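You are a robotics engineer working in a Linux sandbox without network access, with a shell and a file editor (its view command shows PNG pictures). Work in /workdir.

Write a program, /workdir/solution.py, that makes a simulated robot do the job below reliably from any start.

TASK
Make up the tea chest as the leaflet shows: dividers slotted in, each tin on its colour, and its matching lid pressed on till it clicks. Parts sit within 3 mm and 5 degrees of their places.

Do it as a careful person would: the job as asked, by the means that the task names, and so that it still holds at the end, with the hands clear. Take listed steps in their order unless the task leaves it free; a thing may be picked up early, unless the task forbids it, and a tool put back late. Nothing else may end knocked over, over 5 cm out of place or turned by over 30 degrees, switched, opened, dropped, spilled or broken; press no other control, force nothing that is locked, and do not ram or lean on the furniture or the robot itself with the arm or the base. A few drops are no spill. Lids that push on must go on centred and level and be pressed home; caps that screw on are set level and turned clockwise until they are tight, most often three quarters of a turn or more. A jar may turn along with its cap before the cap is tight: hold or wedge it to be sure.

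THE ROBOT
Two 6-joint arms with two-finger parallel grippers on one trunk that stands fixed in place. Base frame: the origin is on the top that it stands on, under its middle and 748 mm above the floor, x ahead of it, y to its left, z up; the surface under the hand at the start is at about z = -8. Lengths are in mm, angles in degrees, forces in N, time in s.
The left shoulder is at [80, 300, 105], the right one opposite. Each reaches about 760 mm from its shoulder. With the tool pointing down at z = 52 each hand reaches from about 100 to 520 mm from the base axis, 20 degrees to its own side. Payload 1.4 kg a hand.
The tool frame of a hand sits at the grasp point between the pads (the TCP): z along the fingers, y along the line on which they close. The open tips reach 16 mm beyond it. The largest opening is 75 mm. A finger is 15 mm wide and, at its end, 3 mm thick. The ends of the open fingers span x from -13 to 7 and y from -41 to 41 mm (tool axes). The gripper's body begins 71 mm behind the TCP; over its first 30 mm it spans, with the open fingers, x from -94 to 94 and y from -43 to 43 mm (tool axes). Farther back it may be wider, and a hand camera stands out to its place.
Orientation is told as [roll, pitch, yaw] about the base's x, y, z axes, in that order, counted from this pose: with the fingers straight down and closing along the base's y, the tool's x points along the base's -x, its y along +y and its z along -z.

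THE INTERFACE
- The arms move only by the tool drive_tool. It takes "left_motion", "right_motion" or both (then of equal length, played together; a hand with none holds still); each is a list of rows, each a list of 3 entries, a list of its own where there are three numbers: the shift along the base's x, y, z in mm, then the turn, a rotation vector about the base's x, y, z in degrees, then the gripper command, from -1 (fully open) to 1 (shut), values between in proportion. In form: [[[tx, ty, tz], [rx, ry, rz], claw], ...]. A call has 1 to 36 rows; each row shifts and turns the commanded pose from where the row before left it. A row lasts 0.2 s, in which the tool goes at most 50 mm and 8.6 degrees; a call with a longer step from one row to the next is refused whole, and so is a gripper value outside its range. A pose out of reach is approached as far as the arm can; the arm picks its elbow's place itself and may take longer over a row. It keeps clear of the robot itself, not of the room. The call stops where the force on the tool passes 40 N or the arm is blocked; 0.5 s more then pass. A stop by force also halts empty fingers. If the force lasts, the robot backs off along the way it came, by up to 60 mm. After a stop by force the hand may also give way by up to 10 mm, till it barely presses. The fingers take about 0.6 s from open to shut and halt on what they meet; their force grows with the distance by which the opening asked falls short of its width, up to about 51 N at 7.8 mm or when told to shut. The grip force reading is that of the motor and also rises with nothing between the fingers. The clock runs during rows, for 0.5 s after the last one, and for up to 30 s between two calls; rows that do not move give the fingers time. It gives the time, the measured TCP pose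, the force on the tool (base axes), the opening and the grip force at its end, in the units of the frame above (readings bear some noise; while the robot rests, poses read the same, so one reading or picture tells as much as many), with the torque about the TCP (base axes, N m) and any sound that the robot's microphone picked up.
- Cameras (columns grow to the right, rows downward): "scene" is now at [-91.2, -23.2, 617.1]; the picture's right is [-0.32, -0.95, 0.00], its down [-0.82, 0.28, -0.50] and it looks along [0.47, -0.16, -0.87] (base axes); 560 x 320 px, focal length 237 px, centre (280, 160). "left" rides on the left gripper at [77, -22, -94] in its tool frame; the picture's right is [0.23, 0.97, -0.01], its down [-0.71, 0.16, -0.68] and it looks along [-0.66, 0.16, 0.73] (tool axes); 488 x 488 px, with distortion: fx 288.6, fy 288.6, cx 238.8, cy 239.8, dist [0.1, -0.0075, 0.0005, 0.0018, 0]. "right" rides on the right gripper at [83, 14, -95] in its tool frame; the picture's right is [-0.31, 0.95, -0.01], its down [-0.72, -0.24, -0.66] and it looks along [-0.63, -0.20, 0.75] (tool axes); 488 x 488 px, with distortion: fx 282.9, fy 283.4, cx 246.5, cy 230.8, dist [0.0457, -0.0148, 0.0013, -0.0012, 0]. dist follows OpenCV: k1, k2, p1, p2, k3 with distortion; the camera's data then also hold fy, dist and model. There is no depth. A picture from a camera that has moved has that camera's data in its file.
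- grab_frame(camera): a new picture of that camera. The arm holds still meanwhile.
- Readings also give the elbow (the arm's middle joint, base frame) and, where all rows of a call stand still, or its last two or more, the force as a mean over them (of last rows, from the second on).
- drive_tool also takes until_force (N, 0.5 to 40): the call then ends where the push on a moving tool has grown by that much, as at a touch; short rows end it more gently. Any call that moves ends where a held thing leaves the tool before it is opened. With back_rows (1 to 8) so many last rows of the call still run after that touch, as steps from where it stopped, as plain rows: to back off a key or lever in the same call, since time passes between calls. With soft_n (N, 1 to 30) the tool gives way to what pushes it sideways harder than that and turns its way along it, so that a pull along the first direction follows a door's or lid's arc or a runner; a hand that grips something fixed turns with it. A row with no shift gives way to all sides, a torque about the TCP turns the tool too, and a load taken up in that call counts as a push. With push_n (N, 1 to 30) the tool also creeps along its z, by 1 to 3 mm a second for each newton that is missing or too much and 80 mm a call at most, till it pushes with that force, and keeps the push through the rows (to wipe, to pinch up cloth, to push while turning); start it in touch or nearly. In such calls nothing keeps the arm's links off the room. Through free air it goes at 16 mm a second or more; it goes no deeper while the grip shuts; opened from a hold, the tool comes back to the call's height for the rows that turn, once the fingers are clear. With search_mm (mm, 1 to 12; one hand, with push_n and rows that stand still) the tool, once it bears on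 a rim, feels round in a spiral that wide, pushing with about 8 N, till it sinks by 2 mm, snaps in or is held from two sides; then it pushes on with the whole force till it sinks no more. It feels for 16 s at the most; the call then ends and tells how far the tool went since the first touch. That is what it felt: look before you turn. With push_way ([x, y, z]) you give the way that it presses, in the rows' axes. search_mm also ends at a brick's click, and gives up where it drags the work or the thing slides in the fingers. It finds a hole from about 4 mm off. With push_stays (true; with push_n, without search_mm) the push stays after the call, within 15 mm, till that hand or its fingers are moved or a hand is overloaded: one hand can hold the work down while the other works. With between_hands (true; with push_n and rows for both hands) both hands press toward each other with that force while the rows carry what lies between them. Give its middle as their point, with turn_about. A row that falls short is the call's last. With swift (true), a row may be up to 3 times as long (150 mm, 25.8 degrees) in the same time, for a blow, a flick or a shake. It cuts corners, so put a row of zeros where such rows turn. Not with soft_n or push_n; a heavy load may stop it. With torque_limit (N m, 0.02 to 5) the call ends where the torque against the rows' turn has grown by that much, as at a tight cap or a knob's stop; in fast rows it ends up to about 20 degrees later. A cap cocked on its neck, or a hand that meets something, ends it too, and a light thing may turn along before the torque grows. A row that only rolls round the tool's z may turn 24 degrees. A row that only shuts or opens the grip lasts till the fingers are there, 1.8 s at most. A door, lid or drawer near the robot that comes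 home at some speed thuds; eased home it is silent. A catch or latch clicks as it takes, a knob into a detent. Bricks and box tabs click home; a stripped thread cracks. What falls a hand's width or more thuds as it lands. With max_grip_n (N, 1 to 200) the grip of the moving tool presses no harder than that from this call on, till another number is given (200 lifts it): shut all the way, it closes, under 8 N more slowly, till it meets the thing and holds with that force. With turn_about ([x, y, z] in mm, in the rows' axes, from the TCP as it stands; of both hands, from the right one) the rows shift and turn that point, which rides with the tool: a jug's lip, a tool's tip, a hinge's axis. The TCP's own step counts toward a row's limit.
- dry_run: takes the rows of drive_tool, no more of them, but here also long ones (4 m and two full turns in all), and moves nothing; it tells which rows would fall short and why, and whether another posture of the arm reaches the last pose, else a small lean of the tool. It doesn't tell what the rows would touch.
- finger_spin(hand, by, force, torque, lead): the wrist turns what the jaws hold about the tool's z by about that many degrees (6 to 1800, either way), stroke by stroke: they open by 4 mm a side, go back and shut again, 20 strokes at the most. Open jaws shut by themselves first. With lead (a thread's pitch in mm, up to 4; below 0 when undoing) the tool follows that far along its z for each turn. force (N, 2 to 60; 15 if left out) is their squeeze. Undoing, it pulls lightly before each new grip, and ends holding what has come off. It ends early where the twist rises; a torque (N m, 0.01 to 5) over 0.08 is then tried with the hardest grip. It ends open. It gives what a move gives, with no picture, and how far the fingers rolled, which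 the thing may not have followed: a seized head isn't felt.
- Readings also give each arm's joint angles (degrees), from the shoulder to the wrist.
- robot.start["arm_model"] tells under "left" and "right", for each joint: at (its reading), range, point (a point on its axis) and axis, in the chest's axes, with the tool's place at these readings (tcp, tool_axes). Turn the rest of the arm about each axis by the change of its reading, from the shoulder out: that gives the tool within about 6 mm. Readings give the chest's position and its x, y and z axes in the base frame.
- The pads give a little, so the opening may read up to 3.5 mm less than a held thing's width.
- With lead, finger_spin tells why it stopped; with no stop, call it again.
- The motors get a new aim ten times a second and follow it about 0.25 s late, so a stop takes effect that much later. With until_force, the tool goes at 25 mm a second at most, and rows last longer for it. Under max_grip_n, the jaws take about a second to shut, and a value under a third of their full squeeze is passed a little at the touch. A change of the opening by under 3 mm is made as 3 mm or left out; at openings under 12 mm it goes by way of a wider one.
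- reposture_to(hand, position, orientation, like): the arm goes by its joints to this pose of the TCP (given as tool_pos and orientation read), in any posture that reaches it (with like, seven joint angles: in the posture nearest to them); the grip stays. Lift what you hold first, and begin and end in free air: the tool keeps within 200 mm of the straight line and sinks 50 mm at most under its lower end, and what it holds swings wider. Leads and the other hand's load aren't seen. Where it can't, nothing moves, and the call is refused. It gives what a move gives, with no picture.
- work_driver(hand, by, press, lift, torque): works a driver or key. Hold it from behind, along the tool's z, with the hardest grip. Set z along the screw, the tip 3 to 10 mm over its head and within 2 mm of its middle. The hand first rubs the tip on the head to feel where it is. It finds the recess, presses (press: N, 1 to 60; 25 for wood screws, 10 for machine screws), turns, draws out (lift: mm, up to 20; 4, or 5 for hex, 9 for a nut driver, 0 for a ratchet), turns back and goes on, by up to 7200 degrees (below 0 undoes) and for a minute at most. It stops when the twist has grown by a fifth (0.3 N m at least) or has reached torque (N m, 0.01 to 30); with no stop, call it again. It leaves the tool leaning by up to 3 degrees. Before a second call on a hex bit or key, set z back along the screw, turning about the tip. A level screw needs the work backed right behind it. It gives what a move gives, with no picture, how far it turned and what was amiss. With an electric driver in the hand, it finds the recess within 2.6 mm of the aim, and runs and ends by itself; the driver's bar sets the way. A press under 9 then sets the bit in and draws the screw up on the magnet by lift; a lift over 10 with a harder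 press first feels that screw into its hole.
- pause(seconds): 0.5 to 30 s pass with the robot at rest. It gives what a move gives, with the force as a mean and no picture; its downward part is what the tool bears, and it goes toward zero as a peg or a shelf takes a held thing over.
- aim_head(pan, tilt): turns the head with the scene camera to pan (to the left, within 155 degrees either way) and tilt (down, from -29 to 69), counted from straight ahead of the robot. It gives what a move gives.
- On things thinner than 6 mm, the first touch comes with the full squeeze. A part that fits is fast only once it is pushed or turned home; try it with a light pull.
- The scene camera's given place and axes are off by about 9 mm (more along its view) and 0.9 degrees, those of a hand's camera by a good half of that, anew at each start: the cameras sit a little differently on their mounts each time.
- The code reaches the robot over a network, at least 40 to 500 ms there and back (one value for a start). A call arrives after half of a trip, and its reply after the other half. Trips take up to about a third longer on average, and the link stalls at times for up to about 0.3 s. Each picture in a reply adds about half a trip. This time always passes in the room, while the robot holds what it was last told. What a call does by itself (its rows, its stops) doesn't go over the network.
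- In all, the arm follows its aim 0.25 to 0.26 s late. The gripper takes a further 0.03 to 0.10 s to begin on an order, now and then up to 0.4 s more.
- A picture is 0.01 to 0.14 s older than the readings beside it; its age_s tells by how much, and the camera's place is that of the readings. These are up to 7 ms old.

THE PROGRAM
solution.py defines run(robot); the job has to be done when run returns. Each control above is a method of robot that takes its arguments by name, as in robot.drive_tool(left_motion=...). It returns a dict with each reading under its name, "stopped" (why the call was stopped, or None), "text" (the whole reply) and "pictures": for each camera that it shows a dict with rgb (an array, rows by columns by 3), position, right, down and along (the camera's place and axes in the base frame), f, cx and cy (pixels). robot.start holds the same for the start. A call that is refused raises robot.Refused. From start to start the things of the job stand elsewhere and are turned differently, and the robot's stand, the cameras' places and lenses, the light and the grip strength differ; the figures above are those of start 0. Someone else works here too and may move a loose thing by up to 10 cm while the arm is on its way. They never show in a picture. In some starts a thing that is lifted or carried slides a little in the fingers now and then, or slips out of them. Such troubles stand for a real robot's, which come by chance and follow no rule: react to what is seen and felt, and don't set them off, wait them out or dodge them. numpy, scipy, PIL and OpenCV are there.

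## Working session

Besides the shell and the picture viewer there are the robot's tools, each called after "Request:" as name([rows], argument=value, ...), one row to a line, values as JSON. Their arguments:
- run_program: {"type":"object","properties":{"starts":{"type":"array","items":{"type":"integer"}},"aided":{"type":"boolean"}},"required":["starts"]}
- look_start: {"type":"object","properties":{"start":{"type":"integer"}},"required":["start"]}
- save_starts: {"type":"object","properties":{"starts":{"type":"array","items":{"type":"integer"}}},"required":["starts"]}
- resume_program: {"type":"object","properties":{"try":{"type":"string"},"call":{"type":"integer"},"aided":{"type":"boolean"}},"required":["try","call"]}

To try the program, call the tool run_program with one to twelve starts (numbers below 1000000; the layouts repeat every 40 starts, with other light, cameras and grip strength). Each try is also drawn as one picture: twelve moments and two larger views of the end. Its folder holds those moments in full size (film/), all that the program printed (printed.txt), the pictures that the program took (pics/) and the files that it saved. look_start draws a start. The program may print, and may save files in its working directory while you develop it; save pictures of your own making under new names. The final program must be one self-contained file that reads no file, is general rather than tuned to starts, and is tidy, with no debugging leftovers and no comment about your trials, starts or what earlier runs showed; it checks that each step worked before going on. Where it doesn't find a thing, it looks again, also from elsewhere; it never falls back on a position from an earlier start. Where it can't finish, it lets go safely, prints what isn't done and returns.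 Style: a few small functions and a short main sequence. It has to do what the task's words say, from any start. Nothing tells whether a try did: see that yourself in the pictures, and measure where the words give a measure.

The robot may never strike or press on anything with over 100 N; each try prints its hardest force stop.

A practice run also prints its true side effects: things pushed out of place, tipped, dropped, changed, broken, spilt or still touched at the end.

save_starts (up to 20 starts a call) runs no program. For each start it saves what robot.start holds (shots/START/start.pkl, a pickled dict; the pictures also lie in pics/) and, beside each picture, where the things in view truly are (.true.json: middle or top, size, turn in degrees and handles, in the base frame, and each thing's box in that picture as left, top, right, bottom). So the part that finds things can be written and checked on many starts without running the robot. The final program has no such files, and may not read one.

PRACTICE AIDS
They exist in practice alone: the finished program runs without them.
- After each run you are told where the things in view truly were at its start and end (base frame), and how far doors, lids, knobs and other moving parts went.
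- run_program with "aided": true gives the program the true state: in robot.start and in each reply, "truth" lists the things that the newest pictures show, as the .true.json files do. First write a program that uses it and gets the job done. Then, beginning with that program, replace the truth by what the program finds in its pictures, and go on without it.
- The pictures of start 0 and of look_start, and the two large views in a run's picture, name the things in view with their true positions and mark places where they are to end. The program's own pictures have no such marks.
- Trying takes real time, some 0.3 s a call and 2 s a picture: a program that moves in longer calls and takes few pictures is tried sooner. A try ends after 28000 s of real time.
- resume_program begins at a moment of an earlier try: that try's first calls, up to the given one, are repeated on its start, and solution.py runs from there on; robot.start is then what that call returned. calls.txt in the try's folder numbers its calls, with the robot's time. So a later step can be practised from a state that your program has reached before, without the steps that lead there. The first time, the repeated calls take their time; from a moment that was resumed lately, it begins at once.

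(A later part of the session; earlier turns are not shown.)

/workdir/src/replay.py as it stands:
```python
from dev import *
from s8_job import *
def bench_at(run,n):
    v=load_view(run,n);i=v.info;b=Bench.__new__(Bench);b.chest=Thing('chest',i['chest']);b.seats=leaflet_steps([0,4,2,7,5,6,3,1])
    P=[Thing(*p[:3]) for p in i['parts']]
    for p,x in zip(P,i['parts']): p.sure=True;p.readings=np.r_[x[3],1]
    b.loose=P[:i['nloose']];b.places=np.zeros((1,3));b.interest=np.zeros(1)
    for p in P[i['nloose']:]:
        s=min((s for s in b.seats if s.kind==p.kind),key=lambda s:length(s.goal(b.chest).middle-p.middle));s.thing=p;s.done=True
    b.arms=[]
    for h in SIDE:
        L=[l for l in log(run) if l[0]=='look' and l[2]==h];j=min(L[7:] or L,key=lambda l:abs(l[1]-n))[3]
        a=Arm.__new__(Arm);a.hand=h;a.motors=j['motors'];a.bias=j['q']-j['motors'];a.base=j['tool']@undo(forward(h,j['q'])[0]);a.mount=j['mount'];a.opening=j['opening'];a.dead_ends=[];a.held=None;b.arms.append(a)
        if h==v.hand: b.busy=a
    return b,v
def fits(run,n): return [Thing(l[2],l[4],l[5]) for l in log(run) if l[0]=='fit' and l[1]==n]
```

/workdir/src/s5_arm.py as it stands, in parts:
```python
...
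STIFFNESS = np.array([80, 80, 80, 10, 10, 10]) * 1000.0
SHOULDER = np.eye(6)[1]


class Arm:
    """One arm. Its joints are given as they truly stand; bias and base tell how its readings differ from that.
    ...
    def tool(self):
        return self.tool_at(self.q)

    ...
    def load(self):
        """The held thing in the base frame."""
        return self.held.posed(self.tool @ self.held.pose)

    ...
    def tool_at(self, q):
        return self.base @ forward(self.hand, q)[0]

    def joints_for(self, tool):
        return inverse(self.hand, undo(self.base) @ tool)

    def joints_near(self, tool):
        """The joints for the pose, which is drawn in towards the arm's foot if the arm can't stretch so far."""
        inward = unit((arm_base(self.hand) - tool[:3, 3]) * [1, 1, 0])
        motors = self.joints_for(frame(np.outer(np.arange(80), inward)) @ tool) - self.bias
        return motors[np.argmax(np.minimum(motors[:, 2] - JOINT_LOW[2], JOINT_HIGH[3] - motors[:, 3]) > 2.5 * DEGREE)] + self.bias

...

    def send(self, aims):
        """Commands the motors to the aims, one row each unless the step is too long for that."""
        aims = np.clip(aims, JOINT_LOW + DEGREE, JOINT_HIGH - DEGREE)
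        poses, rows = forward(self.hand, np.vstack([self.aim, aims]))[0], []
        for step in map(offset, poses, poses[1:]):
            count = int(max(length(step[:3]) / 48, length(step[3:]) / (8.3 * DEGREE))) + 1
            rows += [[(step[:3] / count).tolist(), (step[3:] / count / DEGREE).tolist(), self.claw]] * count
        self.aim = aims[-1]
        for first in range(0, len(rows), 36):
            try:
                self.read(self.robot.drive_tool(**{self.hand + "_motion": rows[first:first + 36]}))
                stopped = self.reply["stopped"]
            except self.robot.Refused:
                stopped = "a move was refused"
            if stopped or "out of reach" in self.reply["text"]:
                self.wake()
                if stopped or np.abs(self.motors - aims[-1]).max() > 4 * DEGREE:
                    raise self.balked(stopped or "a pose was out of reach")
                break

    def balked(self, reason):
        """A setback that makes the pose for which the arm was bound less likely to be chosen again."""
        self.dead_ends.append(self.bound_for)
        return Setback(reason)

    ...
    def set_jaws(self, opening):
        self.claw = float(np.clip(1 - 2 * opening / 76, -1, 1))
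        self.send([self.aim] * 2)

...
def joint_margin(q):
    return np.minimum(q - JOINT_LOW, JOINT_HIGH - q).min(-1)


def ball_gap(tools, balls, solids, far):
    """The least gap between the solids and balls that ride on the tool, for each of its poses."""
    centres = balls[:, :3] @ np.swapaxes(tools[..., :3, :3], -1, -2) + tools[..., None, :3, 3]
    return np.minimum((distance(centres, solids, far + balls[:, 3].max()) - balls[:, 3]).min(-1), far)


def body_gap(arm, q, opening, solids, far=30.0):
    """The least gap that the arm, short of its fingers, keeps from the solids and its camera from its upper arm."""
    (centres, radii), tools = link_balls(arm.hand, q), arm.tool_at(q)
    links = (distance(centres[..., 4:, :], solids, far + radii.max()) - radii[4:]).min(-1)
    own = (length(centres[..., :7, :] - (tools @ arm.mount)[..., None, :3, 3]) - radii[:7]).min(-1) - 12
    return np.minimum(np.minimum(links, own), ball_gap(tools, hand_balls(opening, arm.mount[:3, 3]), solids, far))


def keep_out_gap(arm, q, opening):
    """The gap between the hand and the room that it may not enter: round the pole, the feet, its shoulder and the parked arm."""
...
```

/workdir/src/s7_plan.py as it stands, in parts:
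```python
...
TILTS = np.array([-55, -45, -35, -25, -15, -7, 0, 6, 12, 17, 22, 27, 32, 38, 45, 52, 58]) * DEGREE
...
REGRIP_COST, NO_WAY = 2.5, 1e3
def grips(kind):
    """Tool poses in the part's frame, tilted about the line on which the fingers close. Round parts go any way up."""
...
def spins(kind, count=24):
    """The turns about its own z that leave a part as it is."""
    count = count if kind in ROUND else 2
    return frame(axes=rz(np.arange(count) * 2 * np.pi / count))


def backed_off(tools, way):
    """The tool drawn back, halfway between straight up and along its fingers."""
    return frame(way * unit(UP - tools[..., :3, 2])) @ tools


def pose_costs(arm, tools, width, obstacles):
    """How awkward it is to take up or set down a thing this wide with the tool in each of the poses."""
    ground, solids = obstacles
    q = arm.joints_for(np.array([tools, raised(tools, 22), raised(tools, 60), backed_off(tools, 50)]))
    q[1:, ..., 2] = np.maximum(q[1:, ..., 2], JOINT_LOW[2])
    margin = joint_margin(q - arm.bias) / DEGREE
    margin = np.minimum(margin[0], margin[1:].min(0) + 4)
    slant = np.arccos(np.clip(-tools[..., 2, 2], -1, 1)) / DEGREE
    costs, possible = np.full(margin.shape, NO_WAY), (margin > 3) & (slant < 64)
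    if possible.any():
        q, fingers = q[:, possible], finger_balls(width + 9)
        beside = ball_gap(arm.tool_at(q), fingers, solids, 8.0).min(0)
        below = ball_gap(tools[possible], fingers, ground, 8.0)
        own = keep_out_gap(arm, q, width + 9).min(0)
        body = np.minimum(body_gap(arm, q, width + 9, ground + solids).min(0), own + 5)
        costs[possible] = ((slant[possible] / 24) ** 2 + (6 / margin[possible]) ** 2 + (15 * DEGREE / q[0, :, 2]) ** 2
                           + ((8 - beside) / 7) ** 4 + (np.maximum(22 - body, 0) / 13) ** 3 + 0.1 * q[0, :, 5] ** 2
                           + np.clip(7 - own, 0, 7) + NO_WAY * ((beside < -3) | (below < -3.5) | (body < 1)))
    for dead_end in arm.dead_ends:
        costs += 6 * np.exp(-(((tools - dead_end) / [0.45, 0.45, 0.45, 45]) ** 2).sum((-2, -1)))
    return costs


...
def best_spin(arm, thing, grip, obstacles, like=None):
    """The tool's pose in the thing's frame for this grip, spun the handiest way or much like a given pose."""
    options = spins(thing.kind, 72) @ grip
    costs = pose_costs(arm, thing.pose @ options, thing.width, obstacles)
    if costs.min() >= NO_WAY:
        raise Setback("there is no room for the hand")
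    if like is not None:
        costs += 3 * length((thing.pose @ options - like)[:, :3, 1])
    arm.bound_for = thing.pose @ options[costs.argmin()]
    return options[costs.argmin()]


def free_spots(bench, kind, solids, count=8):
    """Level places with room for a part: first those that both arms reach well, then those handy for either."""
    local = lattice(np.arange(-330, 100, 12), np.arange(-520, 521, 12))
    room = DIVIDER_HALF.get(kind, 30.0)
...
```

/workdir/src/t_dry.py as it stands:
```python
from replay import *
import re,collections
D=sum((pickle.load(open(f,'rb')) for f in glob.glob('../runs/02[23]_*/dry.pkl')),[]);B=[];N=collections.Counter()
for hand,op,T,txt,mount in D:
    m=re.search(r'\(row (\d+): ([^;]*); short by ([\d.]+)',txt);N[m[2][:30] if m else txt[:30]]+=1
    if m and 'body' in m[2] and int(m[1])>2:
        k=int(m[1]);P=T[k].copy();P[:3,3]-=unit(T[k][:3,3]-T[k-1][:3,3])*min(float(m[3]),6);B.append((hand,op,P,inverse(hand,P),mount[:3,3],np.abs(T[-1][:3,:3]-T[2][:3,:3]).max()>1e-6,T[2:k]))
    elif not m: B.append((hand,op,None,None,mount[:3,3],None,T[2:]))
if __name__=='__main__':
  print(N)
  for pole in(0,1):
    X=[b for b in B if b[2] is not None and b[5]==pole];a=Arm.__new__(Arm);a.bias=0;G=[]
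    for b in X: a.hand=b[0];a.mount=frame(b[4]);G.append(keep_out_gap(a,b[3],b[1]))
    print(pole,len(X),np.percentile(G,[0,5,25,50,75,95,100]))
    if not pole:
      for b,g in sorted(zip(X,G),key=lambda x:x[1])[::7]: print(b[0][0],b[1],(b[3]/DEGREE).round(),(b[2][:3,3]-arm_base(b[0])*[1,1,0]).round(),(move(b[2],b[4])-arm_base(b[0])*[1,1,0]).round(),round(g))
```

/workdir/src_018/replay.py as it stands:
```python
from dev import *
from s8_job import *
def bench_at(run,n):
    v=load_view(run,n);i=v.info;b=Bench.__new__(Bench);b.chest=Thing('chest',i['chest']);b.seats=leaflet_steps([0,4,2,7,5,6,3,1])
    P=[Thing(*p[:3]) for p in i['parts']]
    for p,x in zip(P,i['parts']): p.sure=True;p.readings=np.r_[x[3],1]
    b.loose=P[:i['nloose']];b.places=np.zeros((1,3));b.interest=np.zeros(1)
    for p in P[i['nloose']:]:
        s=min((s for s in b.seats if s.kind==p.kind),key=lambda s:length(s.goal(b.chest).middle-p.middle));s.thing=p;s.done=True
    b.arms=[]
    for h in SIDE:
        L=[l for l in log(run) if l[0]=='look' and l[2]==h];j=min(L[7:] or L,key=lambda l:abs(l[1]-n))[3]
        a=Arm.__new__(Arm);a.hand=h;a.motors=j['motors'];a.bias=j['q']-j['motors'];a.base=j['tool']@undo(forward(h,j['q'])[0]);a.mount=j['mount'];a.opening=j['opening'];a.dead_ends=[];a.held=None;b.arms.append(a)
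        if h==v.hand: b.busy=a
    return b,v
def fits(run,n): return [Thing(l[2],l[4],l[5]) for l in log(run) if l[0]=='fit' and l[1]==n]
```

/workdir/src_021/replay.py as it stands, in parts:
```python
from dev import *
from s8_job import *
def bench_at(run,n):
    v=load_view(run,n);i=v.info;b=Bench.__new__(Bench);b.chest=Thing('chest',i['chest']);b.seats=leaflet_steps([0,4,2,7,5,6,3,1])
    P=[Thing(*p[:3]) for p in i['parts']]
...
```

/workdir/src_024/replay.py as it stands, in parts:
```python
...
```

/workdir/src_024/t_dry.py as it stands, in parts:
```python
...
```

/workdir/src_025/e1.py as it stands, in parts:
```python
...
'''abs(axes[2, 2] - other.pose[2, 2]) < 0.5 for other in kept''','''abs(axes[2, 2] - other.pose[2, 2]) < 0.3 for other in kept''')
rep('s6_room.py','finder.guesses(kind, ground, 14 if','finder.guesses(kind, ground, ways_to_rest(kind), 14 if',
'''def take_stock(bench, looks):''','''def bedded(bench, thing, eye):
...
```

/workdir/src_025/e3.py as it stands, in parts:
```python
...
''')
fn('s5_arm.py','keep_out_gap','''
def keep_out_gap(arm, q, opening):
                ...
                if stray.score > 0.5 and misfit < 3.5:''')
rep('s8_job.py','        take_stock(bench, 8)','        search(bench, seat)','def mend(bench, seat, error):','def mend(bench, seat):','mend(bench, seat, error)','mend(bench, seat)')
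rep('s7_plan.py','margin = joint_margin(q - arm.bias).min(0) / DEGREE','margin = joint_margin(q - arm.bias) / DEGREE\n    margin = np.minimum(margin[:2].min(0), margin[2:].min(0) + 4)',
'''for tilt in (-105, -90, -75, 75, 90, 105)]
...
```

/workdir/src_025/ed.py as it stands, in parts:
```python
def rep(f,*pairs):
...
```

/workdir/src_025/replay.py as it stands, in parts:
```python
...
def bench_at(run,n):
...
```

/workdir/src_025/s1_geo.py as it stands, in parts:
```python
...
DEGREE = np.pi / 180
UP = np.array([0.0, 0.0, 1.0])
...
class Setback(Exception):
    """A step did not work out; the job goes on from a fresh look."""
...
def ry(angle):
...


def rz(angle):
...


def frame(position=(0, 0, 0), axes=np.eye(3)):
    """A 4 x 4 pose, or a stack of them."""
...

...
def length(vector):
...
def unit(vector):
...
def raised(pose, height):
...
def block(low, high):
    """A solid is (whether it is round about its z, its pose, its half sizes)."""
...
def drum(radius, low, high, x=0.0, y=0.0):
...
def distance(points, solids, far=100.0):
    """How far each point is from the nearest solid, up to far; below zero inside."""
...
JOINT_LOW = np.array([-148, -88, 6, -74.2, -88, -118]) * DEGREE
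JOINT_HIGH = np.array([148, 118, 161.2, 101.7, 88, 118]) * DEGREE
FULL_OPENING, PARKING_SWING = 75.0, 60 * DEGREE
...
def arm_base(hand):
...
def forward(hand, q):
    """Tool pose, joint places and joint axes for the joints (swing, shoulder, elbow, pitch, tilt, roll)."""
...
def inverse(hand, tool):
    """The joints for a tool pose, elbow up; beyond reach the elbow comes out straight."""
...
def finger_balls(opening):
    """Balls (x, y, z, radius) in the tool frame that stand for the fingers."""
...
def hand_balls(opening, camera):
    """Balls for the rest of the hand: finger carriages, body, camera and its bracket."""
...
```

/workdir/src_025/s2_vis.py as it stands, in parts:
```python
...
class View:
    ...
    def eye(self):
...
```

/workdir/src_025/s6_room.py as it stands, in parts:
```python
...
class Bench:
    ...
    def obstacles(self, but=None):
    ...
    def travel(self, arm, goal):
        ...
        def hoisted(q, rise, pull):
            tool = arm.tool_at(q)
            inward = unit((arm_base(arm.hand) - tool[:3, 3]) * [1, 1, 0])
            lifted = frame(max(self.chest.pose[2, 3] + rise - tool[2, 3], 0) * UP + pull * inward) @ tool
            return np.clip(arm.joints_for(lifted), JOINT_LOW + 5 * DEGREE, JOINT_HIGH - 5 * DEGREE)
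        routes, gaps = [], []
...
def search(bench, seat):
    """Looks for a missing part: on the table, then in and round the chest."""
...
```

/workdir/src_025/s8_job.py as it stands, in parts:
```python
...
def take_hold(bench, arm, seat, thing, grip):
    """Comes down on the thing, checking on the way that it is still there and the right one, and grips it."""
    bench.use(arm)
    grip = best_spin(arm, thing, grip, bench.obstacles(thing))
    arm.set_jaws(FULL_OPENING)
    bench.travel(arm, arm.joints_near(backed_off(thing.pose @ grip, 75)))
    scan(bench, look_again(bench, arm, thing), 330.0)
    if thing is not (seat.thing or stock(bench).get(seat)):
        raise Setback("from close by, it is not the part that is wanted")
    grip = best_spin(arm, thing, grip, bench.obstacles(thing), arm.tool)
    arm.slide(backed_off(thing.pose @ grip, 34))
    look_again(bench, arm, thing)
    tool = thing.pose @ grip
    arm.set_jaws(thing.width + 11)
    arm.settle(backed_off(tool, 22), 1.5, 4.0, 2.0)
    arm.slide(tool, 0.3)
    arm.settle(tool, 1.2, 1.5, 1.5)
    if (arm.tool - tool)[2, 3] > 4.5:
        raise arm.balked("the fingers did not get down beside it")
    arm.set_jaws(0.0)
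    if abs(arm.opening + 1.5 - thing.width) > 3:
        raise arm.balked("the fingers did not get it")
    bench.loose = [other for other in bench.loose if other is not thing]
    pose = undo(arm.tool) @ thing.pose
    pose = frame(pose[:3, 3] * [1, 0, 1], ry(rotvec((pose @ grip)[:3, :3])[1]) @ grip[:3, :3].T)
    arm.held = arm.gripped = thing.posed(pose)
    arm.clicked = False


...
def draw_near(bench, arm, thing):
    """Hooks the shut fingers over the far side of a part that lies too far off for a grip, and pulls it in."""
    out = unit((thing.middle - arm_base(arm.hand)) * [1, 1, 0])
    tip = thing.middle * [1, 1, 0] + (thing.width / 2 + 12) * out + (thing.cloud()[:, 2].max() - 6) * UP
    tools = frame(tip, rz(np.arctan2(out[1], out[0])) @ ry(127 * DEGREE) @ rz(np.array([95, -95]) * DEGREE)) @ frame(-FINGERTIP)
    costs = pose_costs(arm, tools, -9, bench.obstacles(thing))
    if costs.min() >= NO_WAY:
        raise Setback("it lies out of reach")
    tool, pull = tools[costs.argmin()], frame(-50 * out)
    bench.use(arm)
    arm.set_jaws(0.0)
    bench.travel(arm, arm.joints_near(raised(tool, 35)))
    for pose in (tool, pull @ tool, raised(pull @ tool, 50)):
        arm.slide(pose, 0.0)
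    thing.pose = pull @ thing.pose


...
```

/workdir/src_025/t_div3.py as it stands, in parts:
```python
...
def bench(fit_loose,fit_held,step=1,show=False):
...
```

```bash
cd /workdir/src; export OMP_NUM_THREADS=1; grep -n -A8 'def fixtures' s*.py | cut -c1-200; cat > t_dry6.py <<'E'
from t_dry import *
X=[b[:5] for b in B if b[2] is not None and not b[5]];n0=len(X)
C=pickle.load(open('near.pkl','rb'));D=pickle.load(open('../runs/026_start6/dry.pkl','rb'));cam=np.array([75.4,-22.4,-89.2])
print(collections.Counter(re.search(r'short: row ([\d, ]+)',t)[1] for t in D if 'short: row' in t))
for c,t in zip(C,D):
    m=re.search(r'\(row (\d+): ([^;]*); short by ([\d.]+)',t)
    if m and 'body' in m[2] and int(m[1])>1:
        k=int(m[1])-1;T=forward('left',np.array(c[3]))[0];P=T[k].copy();d=T[k][:3,3]-T[k-1][:3,3];P[:3,3]-=unit(d)*min(float(m[3]),length(d));X.append(('left',53.,P,inverse('left',P),cam))
T=np.array([frame(-arm_base(b[0]))@b[2] for b in X]);Q=np.array([b[3] for b in X]);RS=rz(Q[:,0])
BL=np.array([np.vstack([finger_balls(b[1]),hand_balls(b[1],b[4])]) for b in X])
pickle.dump((T,Q,BL,n0,[b[0] for b in X],[b[1] for b in X]),open('bound.pkl','wb'))
grp=np.r_[[0]*52,[1]*8,[2]*9,[3]*3,4,5,6];print(BL.shape,len(grp))
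def gap(p):
    bl=BL.copy();bl[...,3]+=p[:7][grp];bl[:,-3,:3]+=p[7:10];bl[:,-2,:3]+=p[10:13];bl[:,-1,:3]+=p[13:16];s=p[16:]
    C=np.einsum('nij,nkj->nki',T[:,:3,:3],bl[...,:3])+T[:,None,:3,3];CS=np.einsum('nki,nij->nkj',C,RS);CU=np.einsum('nki,nij->nkj',CS-[20,0,0],ry(Q[:,1]))
    return np.array([distance(C,[block((-50,-s[1],-135),(s[0],s[1],s[2]))]),distance(C,[drum(s[3],-135,s[4])]),distance(CS,[block((-30,s[5],s[6]),(s[7],s[8],s[9]))]),distance(CU,[block((-30,s[10],s[11]),(s[12],s[13],264))]),
      distance((CS-[20,0,0])[...,[0,2,1]],[drum(s[14],s[15],s[16])])])-bl[...,3]
p0=np.r_[np.zeros(16),38,107,-45,50,10,-16,-55,62,16,30,-22,0,28,22,35,-40,40.]
p=least_squares(lambda p:np.r_[gap(p).min((0,2)),(p-p0)/8],p0,loss='soft_l1',f_scale=3,max_nfev=40).x
G=gap(p);g=G.min((0,2));print(np.percentile(g[:n0],[0,1,5,25,50,75,95,99,100]),np.percentile(g[n0:],[0,1,5,25,50,75,95,99,100]),p[:16].round(1),p[16:].round(1),sep='\n')
M=np.zeros((5,7),int)
for i in range(len(g)): s,k=np.unravel_index(G[:,i].argmin(),G[:,i].shape);M[s,grp[k]]+=1
print(M)
E
time python t_dry6.py
```

```text
s4_find.py:274:def fixtures(chest):
s4_find.py-275-    """Solids for the leaflet, with room to spare above its foot, for the arms' feet and for the head's pole."""
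s4_find.py-276-    sheet = Thing("chest", chest.pose @ frame((136, 0, TABLE), ry(30 * DEGREE)))
s4_find.py-277-    leaflet = sheet.solids([block((0, -222, -10), (9, 222, 70)), block((-17, -222, 70), (9, 222, 310))])
s4_find.py-278-    feet = [solid for y in (300, -300) for solid in (block((14, y - 110, -30), (98, y + 110, 20)), drum(52, -30, 150, 60, y))]
s4_find.py-279-    return leaflet + feet + [drum(52, -30, 25), drum(32, -30, 600, -8)]
Counter({'1, 2, 3, 4, 5, 6 ': 174, '3, 4, 5, 6 ': 92, '4, 5, 6 ': 89, '2, 3, 4, 5, 6 ': 86, '5, 6 ': 32, '6 ': 17, '1, 6 ': 1, '1 ': 1, '1, 4, 5, 6 ': 1})
(2544, 75, 4) 75
[-14.76  -9.56  -6.49  -2.42   0.01   2.26   6.35  10.13  16.04]
[-11.44 -10.35  -4.98  -1.49   0.18   1.76   4.74   7.78  10.19]
[-24.3 -21.5 -30.9 -33.2 -25.2 -19.8 -23.   -0.7  -5.  -18.2  19.7  -2.3 -69.1  45.6  -1.7  -4.7]
[ 62.7 127.9 -20.7  67.7  30.  -32.4 -38.9  90.5  31.1  45.2 -38.2  -0.   64.2  33.8  63.4 -51.2  50.8]
[[567 122   0   0   9   0   1]
 [  3  12   0   0   0   0   2]
 [495 398  10  23 123   1   0]
 [  2   2   0   0 289   7  15]
 [171 135   8   0 107   6  36]]
real	2m31.168s
user	2m19.347s
sys	0m8.673s
```

```bash
cd /workdir/src; export OMP_NUM_THREADS=1; cat > t.py <<'E'
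from replay import *
np.set_printoptions(precision=1,suppress=True,linewidth=200)
for r,n,p in (('025_start6',117,[125,362,25]),('021_start31',87,[129,359,38])):
  b,v=bench_at(r,n);a=b.busy
  t=min(b.loose,key=lambda t:length(t.middle-p));print(r,t.kind,t.middle,t.pose[:3,2],a.bias/DEGREE)
  ob=b.obstacles(t);G=grips(t.kind)[:17]
  tools=t.pose@spins('tin')@G[:,None]
  q=a.joints_for(np.array([tools, raised(tools, 22), raised(tools, 60), backed_off(tools, 50)]))
  for i in (0,1,2,3):
   for j in (1,2):
    Q=q[:,i,j];print(round(TILTS[i]/DEGREE),j,Q[0]/DEGREE,'m',joint_margin(Q-a.bias)/DEGREE,'k',keep_out_gap(a,Q,52.),'b',body_gap(a,Q,52.,ob[0]+ob[1]),'f',ball_gap(a.tool_at(Q),finger_balls(51),ob[1],8.))
E
python t.py
```

```text
025_start6 tin [124.1 361.5  27.6] [ 0.  -0.1  1. ] [-0.  -0.  -0.1  1.7  0.5  1.7]
-55 1 [ 23.7  28.3 110.3  97.4  -9.3   1.9] m [ 6.   1.2 -7.2 -5.9] k [12.5  8.4  8.8 30. ] b [-12.9   3.7   9.3  21.1] f [-3.8  8.   8.   8. ]
-55 2 [ 33.6  28.3 109.   98.   -5.1  -1.1] m [ 5.4  0.6 -7.7 -6.4] k [ 6.6  8.2 15.2 30. ] b [-19.2   1.8  15.6  22.9] f [-1.5  8.   8.   8. ]
-45 1 [ 23.8  18.2 113.6  94.   -8.8   3.5] m [ 9.4  4.2 -4.8 -2.6] k [13.2  9.5  9.9 28.8] b [ 7.6  8.4  7.7 17.3] f [-1.6  8.   8.   8. ]
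-45 2 [ 33.4  18.4 112.4  94.5  -5.1  -0.4] m [ 8.9  3.7 -5.1 -3. ] k [ 7.2  8.7 16.3 30. ] b [13.8 14.8 13.5 22.9] f [-1.1  8.   8.   8. ]
-35 1 [ 24.1   7.8 117.1  90.8  -8.3   5.3] m [12.6  7.1 -2.2  0.5] k [10.7 10.6 11.  25.9] b [ 3.1  1.9  6.9 14.8] f [-1.4  8.   8.   8. ]
-35 2 [ 33.2   8.1 116.1  91.1  -5.    0.4] m [12.3  6.8 -2.4  0.3] k [ 8.   9.1 17.6 30. ] b [ 8.8  7.9 12.1 20.1] f [-0.8  8.   8.   8. ]
-25 1 [ 24.7  -3.  120.8  87.8  -7.5   7.2] m [15.6  9.9  0.5  3.4] k [ 6.2 11.9 12.3 23. ] b [-7.9 -3.4  7.2 11.5] f [-1.2  8.   8.   8. ]
-25 2 [ 33.1  -2.6 119.9  88.   -4.8   1.2] m [15.4  9.8  0.4  3.4] k [ 5.6  9.7 18.8 29.5] b [-2.5  2.1 11.9 16.5] f [-0.5  8.   8.   8. ]
021_start31 tin [129.3 359.2  37.9] [ 0. -0.  1.] [ 0.1 -0.  -0.2 -0.3  0.2  2.2]
-55 1 [ 22.   27.6 107.3 100.4  -6.9   4. ] m [  0.9  -3.8 -12.1 -10.7] k [13.4 13.7 14.1 30. ] b [-4.5  9.   9.  18.5] f [8. 8. 8. 8.]
-55 2 [ 31.6  28.2 106.2 101.1  -2.5   0.8] m [  0.3  -4.3 -12.6 -11.3] k [16.2 19.5 19.9 30. ] b [-25.3  -3.4  11.   18.5] f [3.9 5.  8.  8. ]
-45 1 [ 22.4  18.  110.4  97.   -6.4   5.5] m [ 4.4 -0.7 -9.4 -7.3] k [13.1 13.3 13.8 30. ] b [10.8 11.1 12.8 19.7] f [8. 8. 8. 8.]
-45 2 [ 31.6  18.6 109.4  97.5  -2.4   1.3] m [ 3.9 -1.1 -9.8 -7.8] k [15.7 19.2 19.6 30. ] b [ 9.  13.5 14.3 23.1] f [4.4 8.  8.  8. ]
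-35 1 [ 23.    8.  113.8  93.6  -5.7   7. ] m [ 7.8  2.5 -6.6 -4. ] k [13.  13.3 13.7 28.5] b [ 4.9  9.4 11.2 16.2] f [8. 8. 8. 8.]
-35 2 [ 31.8   8.7 112.8  93.9  -2.2   1.8] m [ 7.4  2.1 -6.9 -4.3] k [15.4 19.2 19.6 30. ] b [ 7.5 12.  13.3 18.9] f [7.1 8.  8.  8. ]
-25 1 [ 23.9  -2.4 117.3  90.3  -4.8   8.7] m [11.1  5.5 -3.6 -0.8] k [13.1 13.4 13.8 24.5] b [ 0.9  3.3 10.5 14.3] f [8. 8. 8. 8.]
-25 2 [ 32.   -1.6 116.5  90.5  -1.9   2.4] m [10.9  5.4 -3.8 -0.9] k [15.4 19.4 19.8 30. ] b [ 2.3  4.7 11.6 16. ] f [8. 8. 8. 8.]
```

```bash
cd /workdir/src; export OMP_NUM_THREADS=1; python - <<'E'
from ed import *
rep('s5_arm.py','''    def joints_near(self, tool):
        """The joints for the pose, which is drawn in towards the arm's foot if the arm can't stretch so far."""
        inward = unit((arm_base(self.hand) - tool[:3, 3]) * [1, 1, 0])
        motors = self.joints_for(frame(np.outer(np.arange(80), inward)) @ tool) - self.bias
''','''    def reach(self, points):
        """The level way from the arm's foot to the points."""
        return (points - arm_base(self.hand)) * [1, 1, 0]

    def joints_near(self, tool):
        """The joints for the pose, which is drawn in towards the arm's foot if the arm can't stretch so far."""
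        reach = self.reach(tool[:3, 3])
        pulls = np.outer(np.arange(np.clip(length(reach) - CRAMPED, 1, 80)), -unit(reach))
        motors = self.joints_for(frame(pulls) @ tool) - self.bias
''','''SHOULDER = np.eye(6)[1]
''','''SHOULDER = np.eye(6)[1]
CRAMPED = 140.0  # Within this reach the hand has little room beside its own arm.
''','''    def balked(self, reason):''','''    def clears_body(self, tools):
        """Whether the robot's guard against meeting itself lets the hand go through these poses to the last one."""
        aims = np.clip(self.joints_for(tools) - self.bias, JOINT_LOW + DEGREE, JOINT_HIGH - DEGREE)
        if keep_out_gap(self, aims + self.bias, self.opening).min() > 22:
            return True
        poses = forward(self.hand, np.vstack([np.linspace(self.aim, aims[0], 9), aims[1:]]))[0]
        rows = [self.row(step) for step in map(offset, poses, poses[1:])]
        try:
            verdict = self.robot.dry_run(**{self.hand + "_motion": rows})["text"]
        except self.robot.Refused:
            return True
        return not ("body" in verdict and f" {len(rows)} (" in verdict)

    def balked(self, reason):''','''    def send(self, aims):''','''    def row(self, step):
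        return [step[:3].tolist(), (step[3:] / DEGREE).tolist(), self.claw]

    def send(self, aims):''','''rows += [[(step[:3] / count).tolist(), (step[3:] / count / DEGREE).tolist(), self.claw]] * count''','''rows += [self.row(step / count)] * count''')
rep('s6_room.py','''            inward = unit((arm_base(arm.hand) - tool[:3, 3]) * [1, 1, 0])
            lifted = frame(max(self.chest.pose[2, 3] + rise - tool[2, 3], 0) * UP + pull * inward) @ tool
''','''            lifted = frame(max(self.chest.pose[2, 3] + rise - tool[2, 3], 0) * UP - pull * unit(arm.reach(tool[:3, 3]))) @ tool
''')
rep('s7_plan.py','''    margin = joint_margin(q - arm.bias) / DEGREE
''','''    cramped = length(arm.reach(tools[..., :3, 3])) < CRAMPED
    q[2:, cramped, 3] = np.minimum(q[2:, cramped, 3], JOINT_HIGH[3] + arm.bias[3] - 2.5 * DEGREE)
    margin = joint_margin(q - arm.bias) / DEGREE
''','np.clip(7 - own, 0, 7)','np.clip(12 - own, 0, 12) / 2','''    if costs.min() >= NO_WAY:
        raise Setback("there is no room for the hand")
    if like is not None:
        costs += 3 * length((thing.pose @ options - like)[:, :3, 1])
    arm.bound_for = thing.pose @ options[costs.argmin()]
    return options[costs.argmin()]
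''','''    if like is not None:
        costs += 3 * length((thing.pose @ options - like)[:, :3, 1])
    for option in options[np.argsort(costs)[:np.sum(costs < NO_WAY)]]:
        arm.bound_for = thing.pose @ option
        if arm.clears_body(np.array([backed_off(arm.bound_for, way) for way in (90, 50, 25, -2)])):
            return option
        arm.dead_ends.append(arm.bound_for)
    raise Setback("there is no room for the hand")
''')
rep('s8_job.py','''    grip = best_spin(arm, thing, grip, bench.obstacles(thing))
    arm.set_jaws(FULL_OPENING)
''','''    arm.set_jaws(FULL_OPENING if length(arm.reach(thing.middle)) > CRAMPED else 54.0)
    grip = best_spin(arm, thing, grip, bench.obstacles(thing))
''','''    out = unit((thing.middle - arm_base(arm.hand)) * [1, 1, 0])
''','''    out = unit(arm.reach(thing.middle))
''')
E
python t_near.py; cat t_mock.py | head -50
```

```text
025_start6 tin [124.1 361.5  27.6]
   -35 2 8.9 [ 33.2   8.1 116.1  91.1  -5.    0.4] [ 8.   9.1 17.6 30. ] [ 8.8  7.9 12.1 20.1]
   -25 4 9.3 [ 50.   -4.4 120.3  87.7   0.8 -10.6] [ 0.8  2.7 15.4 25.3] [17.9 23.5 30.  30. ]
   -15 5 9.3 [ 55.5 -17.4 125.1  85.1   1.4 -19.7] [-0.7  1.5 11.3 16.5] [26.6 30.  30.  30. ]
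   -35 3 9.4 [ 42.3   7.6 115.9  91.1  -1.6  -4.4] [ 3.2  5.  21.8 30. ] [17.1 16.3 20.3 27.4]
   -7 6 9.4 [ 58.4 -28.7 128.9  84.2   0.1 -31.8] [-1.7  1.2  5.5  6.4] [30. 30. 30. 30.]
   -7 5 9.9 [ 52.3 -26.2 127.9  83.7  -1.  -23. ] [-0.6  1.7 11.9 13.9] [23.8 30.  30.  30. ]
   0 5 10.0 [ 48.3 -34.  130.3  82.9  -3.7 -26.7] [-0.4  2.   7.9  5.9] [20.3 30.  30.  30. ]
021_start31 tin [129.3 359.2  37.9]
   -25 3 3.2 [ 40.1  -1.7 116.6  90.5   0.9  -3.9] [11.4 17.3 17.8 28.3] [ 8.7 11.  17.6 21.7]
   -25 4 3.4 [ 48.1  -2.8 117.4  90.3   3.8 -10.2] [ 9.  12.2 12.6 23.1] [18.5 20.5 27.2 30. ]
   -35 2 4.5 [ 31.8   8.7 112.8  93.9  -2.2   1.8] [15.4 19.2 19.6 30. ] [ 7.5 12.  13.3 18.9]
   -15 4 4.6 [ 46.5 -13.5 121.1  87.3   2.4 -12.3] [ 9.1 12.4 12.8 19. ] [11.5 18.  29.1 29.4]
   -15 5 4.6 [ 53.5 -15.3 122.3  87.3   4.3 -20. ] [ 6.2  6.5  7.  12.7] [25.1 30.  30.  30. ]
   -35 1 5.3 [ 23.    8.  113.8  93.6  -5.7   7. ] [13.  13.3 13.7 28.5] [ 4.9  9.4 11.2 16.2]
   -25 2 5.4 [ 32.   -1.6 116.5  90.5  -1.9   2.4] [15.4 19.4 19.8 30. ] [ 2.3  4.7 11.6 16. ]
025_start32 tin [164.2 309.5  29.9]
   -15 3 1.4 [ 22.  -11.3 121.2  84.7   5.8 -22.3] [11.8 12.1 12.5 18.3] [28.6 30.  30.  30. ]
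   -25 2 2.0 [ 17.3   1.2 115.5  88.5   5.4 -11.6] [19.5 19.8 20.2 30. ] [18.8 21.  25.5 28. ]
   -25 21 2.0 [-20.4  -2.7 118.9  87.3  -9.7  22.7] [12.9 13.1 13.5 19.1] [24.5 26.4 30.  30. ]
   -25 20 2.0 [-28.   -6.4 122.   86.4 -12.5  29.8] [12.6 12.8 16.4 19.6] [30. 30. 30. 30.]
   -25 3 2.1 [ 24.8  -0.9 117.4  87.8   8.3 -18.5] [11.7 12.  12.5 22.3] [30. 30. 30. 30.]
   -25 22 2.3 [-12.9   0.  116.5  88.1  -6.8  15.7] [14.8 15.  15.4 25.6] [13.4 15.6 20.8 22.9]
   -7 3 2.3 [ 18.9 -19.7 124.2  82.5   3.1 -25.9] [12.2 12.4 12.8 15.4] [27.2 30.  30.  30. ]
024_start33 lid [ 141.5 -345.5   13.1]
   -25 20 1.9 [-44.9   1.1 123.9  79.3  -5.9  14. ] [16.8 17.1 12.5 22.8] [21.2 24.1 30.  30. ]
   -35 20 2.8 [-46.4  12.2 119.2  82.8  -7.4  11.4] [17.8 17.2 11.9 25.6] [26.6 30.  30.  30. ]
   -7 19 2.8 [-45.8 -22.2 133.4  74.9  -3.   29.1] [ 7.5  7.6  7.7 10.2] [26.2 30.  30.  30. ]
   -35 21 3.4 [-37.6  13.6 117.5  83.7  -3.9   6.3] [15.3 20.9 18.4 30. ] [17.8 20.6 23.5 28.6]
   -15 19 3.9 [-49.6 -12.8 130.2  76.2  -5.9  24.7] [ 8.3  9.1  6.3 11.9] [27.4 30.  30.  30. ]
   -25 19 5.7 [-53.   -1.3 126.1  78.5  -8.7  20.3] [ 8.4  9.7  4.8 14.2] [30. 30. 30. 30.]
   -35 19 6.8 [-55.3   9.9 121.8  81.6 -10.8  16.6] [ 9.1 10.5  5.  17. ] [30. 30. 30. 30.]
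024_start33 lid [ 147.2 -275.7   13.5]
   -25 23 2.7 [ -1.2   1.2 123.9  79.5  -5.7  12.6] [13.7 16.1 11.4 21.9] [19.  22.  28.6 30. ]
   -35 0 3.0 [  6.3  13.5 117.7  83.8  -3.6   5.2] [12.4 21.3 17.1 30. ] [15.6 18.6 21.5 26.5]
   -7 22 3.5 [ -2.7 -22.1 133.4  75.1  -3.1  27.1] [7.2 7.3 6.6 9.2] [25. 30. 30. 30.]
   -35 23 4.4 [ -2.6  12.3 119.2  83.1  -7.   10.3] [22.7 16.2 10.9 25.5] [24.4 28.2 30.  30. ]
   -15 22 4.7 [ -6.3 -12.6 130.2  76.5  -5.9  23. ] [11.7  8.1  5.3 11.1] [26. 30. 30. 30.]
   -35 21 5.1 [-20.7   7.4 124.9  80.5 -13.5  20.4] [10.7  7.5  7.6 12.5] [30. 30. 30. 30.]
   -25 21 5.7 [-17.7  -4.1 128.7  78.1 -11.   25.1] [6.4 4.8 4.9 9.2] [30. 30. 30. 30.]
025_start3 lid [ 157.7 -315.8   18.5]
   -35 21 2.7 [-29.9  11.6 119.6  83.8  -8.   12.8] [15.5 17.  12.  26.4] [24.7 28.4 30.  30. ]
   -7 20 2.8 [-28.4 -22.7 133.1  76.6  -3.   31.4] [ 7.7  7.9  8.2 10.8] [24.4 30.  30.  30. ]
   -15 20 3.0 [-32.6 -13.5 130.2  77.7  -6.1  26.7] [12.5 10.   8.  13.4] [25.7 30.  30.  30. ]
   -35 4 3.6 [ 32.5   5.6 126.4  80.9  14.9 -23.5] [11.2 11.3 11.5 20.4] [25.7 29.9 30.  30. ]
   -25 21 3.8 [-28.1   0.6 124.   80.5  -6.4  15.6] [ 8.7 16.7 13.5 23.7] [19.5 22.8 29.8 30. ]
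   -25 4 4.5 [ 29.   -5.9 129.7  79.   12.1 -28.8] [ 6.9  7.   7.2 14.5] [28. 30. 30. 30.]
   -35 19 5.4 [-48.1   5.7 125.9  81.  -14.2  23.1] [ 9.3  7.2  7.5 12.1] [30. 30. 30. 30.]
# smoke test: runs the s8 code on a mock arm that repeats one logged picture
from replay import *
import s8_job,traceback
class Rb:
    Refused=KeyError
def mock(run,n):
    b,v=bench_at(run,n);v.rgb=np.float32(v.rgb)
    for a in b.arms:
        a.leads,a.kicks=np.array([-FRICTION,FRICTION]),np.array([FRICTION,FRICTION])*1.4;a.aim=a.motors;a.claw=1;a.clicked=False;a.grey=v.grey
        def send(aims,a=a):
            for x in aims: a.motors=np.clip(a.motors,x-FRICTION,x+FRICTION)
            a.aim=aims[-1]
        a.send=send;a.look=lambda **k:copy.deepcopy(v)
    return b,v
for run,n in(('017_start8',216),('017_start0',38),('017_start3',int(sys.argv[1]) if (sys:=__import__('sys')).argv[1:] else 90)):
    b,v=mock(run,n);a=b.busy;h=fits(run,n)[0];a.held=a.gripped=h.posed(undo(a.tool)@h.pose)
    seat=min((s for s in b.seats if s.kind==h.kind),key=lambda s:length((s.goal(b.chest).middle-h.middle)[:2]))
    for name,f in (('put_in',lambda:put_in(b,a,seat)),('start_in',lambda:start_in(b,a,seat,frame(axes=rz(rotvec((undo(seat.goal(b.chest).pose)@h.pose)[:3,:3])[2])))),('centre',lambda:centre(b,a,seat)),('leave',lambda:leave(b,a,seat)),('inspect',lambda:inspect(b,seat))):
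        a.motors=v.info['motors'];a.held=a.gripped=h.posed(undo(a.tool)@h.pose)
        try: f();print(h.kind,name,'ok')
        except Setback as e: print(h.kind,name,e)
        except Exception: traceback.print_exc()
```

```bash
cd /workdir/src; export OMP_NUM_THREADS=1
python t_mock.py 2>&1 | tail -16; ../build.sh s[1-9]_*.py dbg.py; cd ..; python -c "import solution"
```

```text
lid put_in it does not sit well in the fingers
lid start_in ok
lid centre ok
lid leave ok
lid inspect it is not in its seat
short put_in ok
short start_in ok
short centre ok
short leave ok
short inspect ok
tin put_in it does not sit well in the fingers
tin start_in it does not sit well in the fingers
tin centre ok
tin leave ok
tin inspect it is not in its seat
2056 ../solution.py
```

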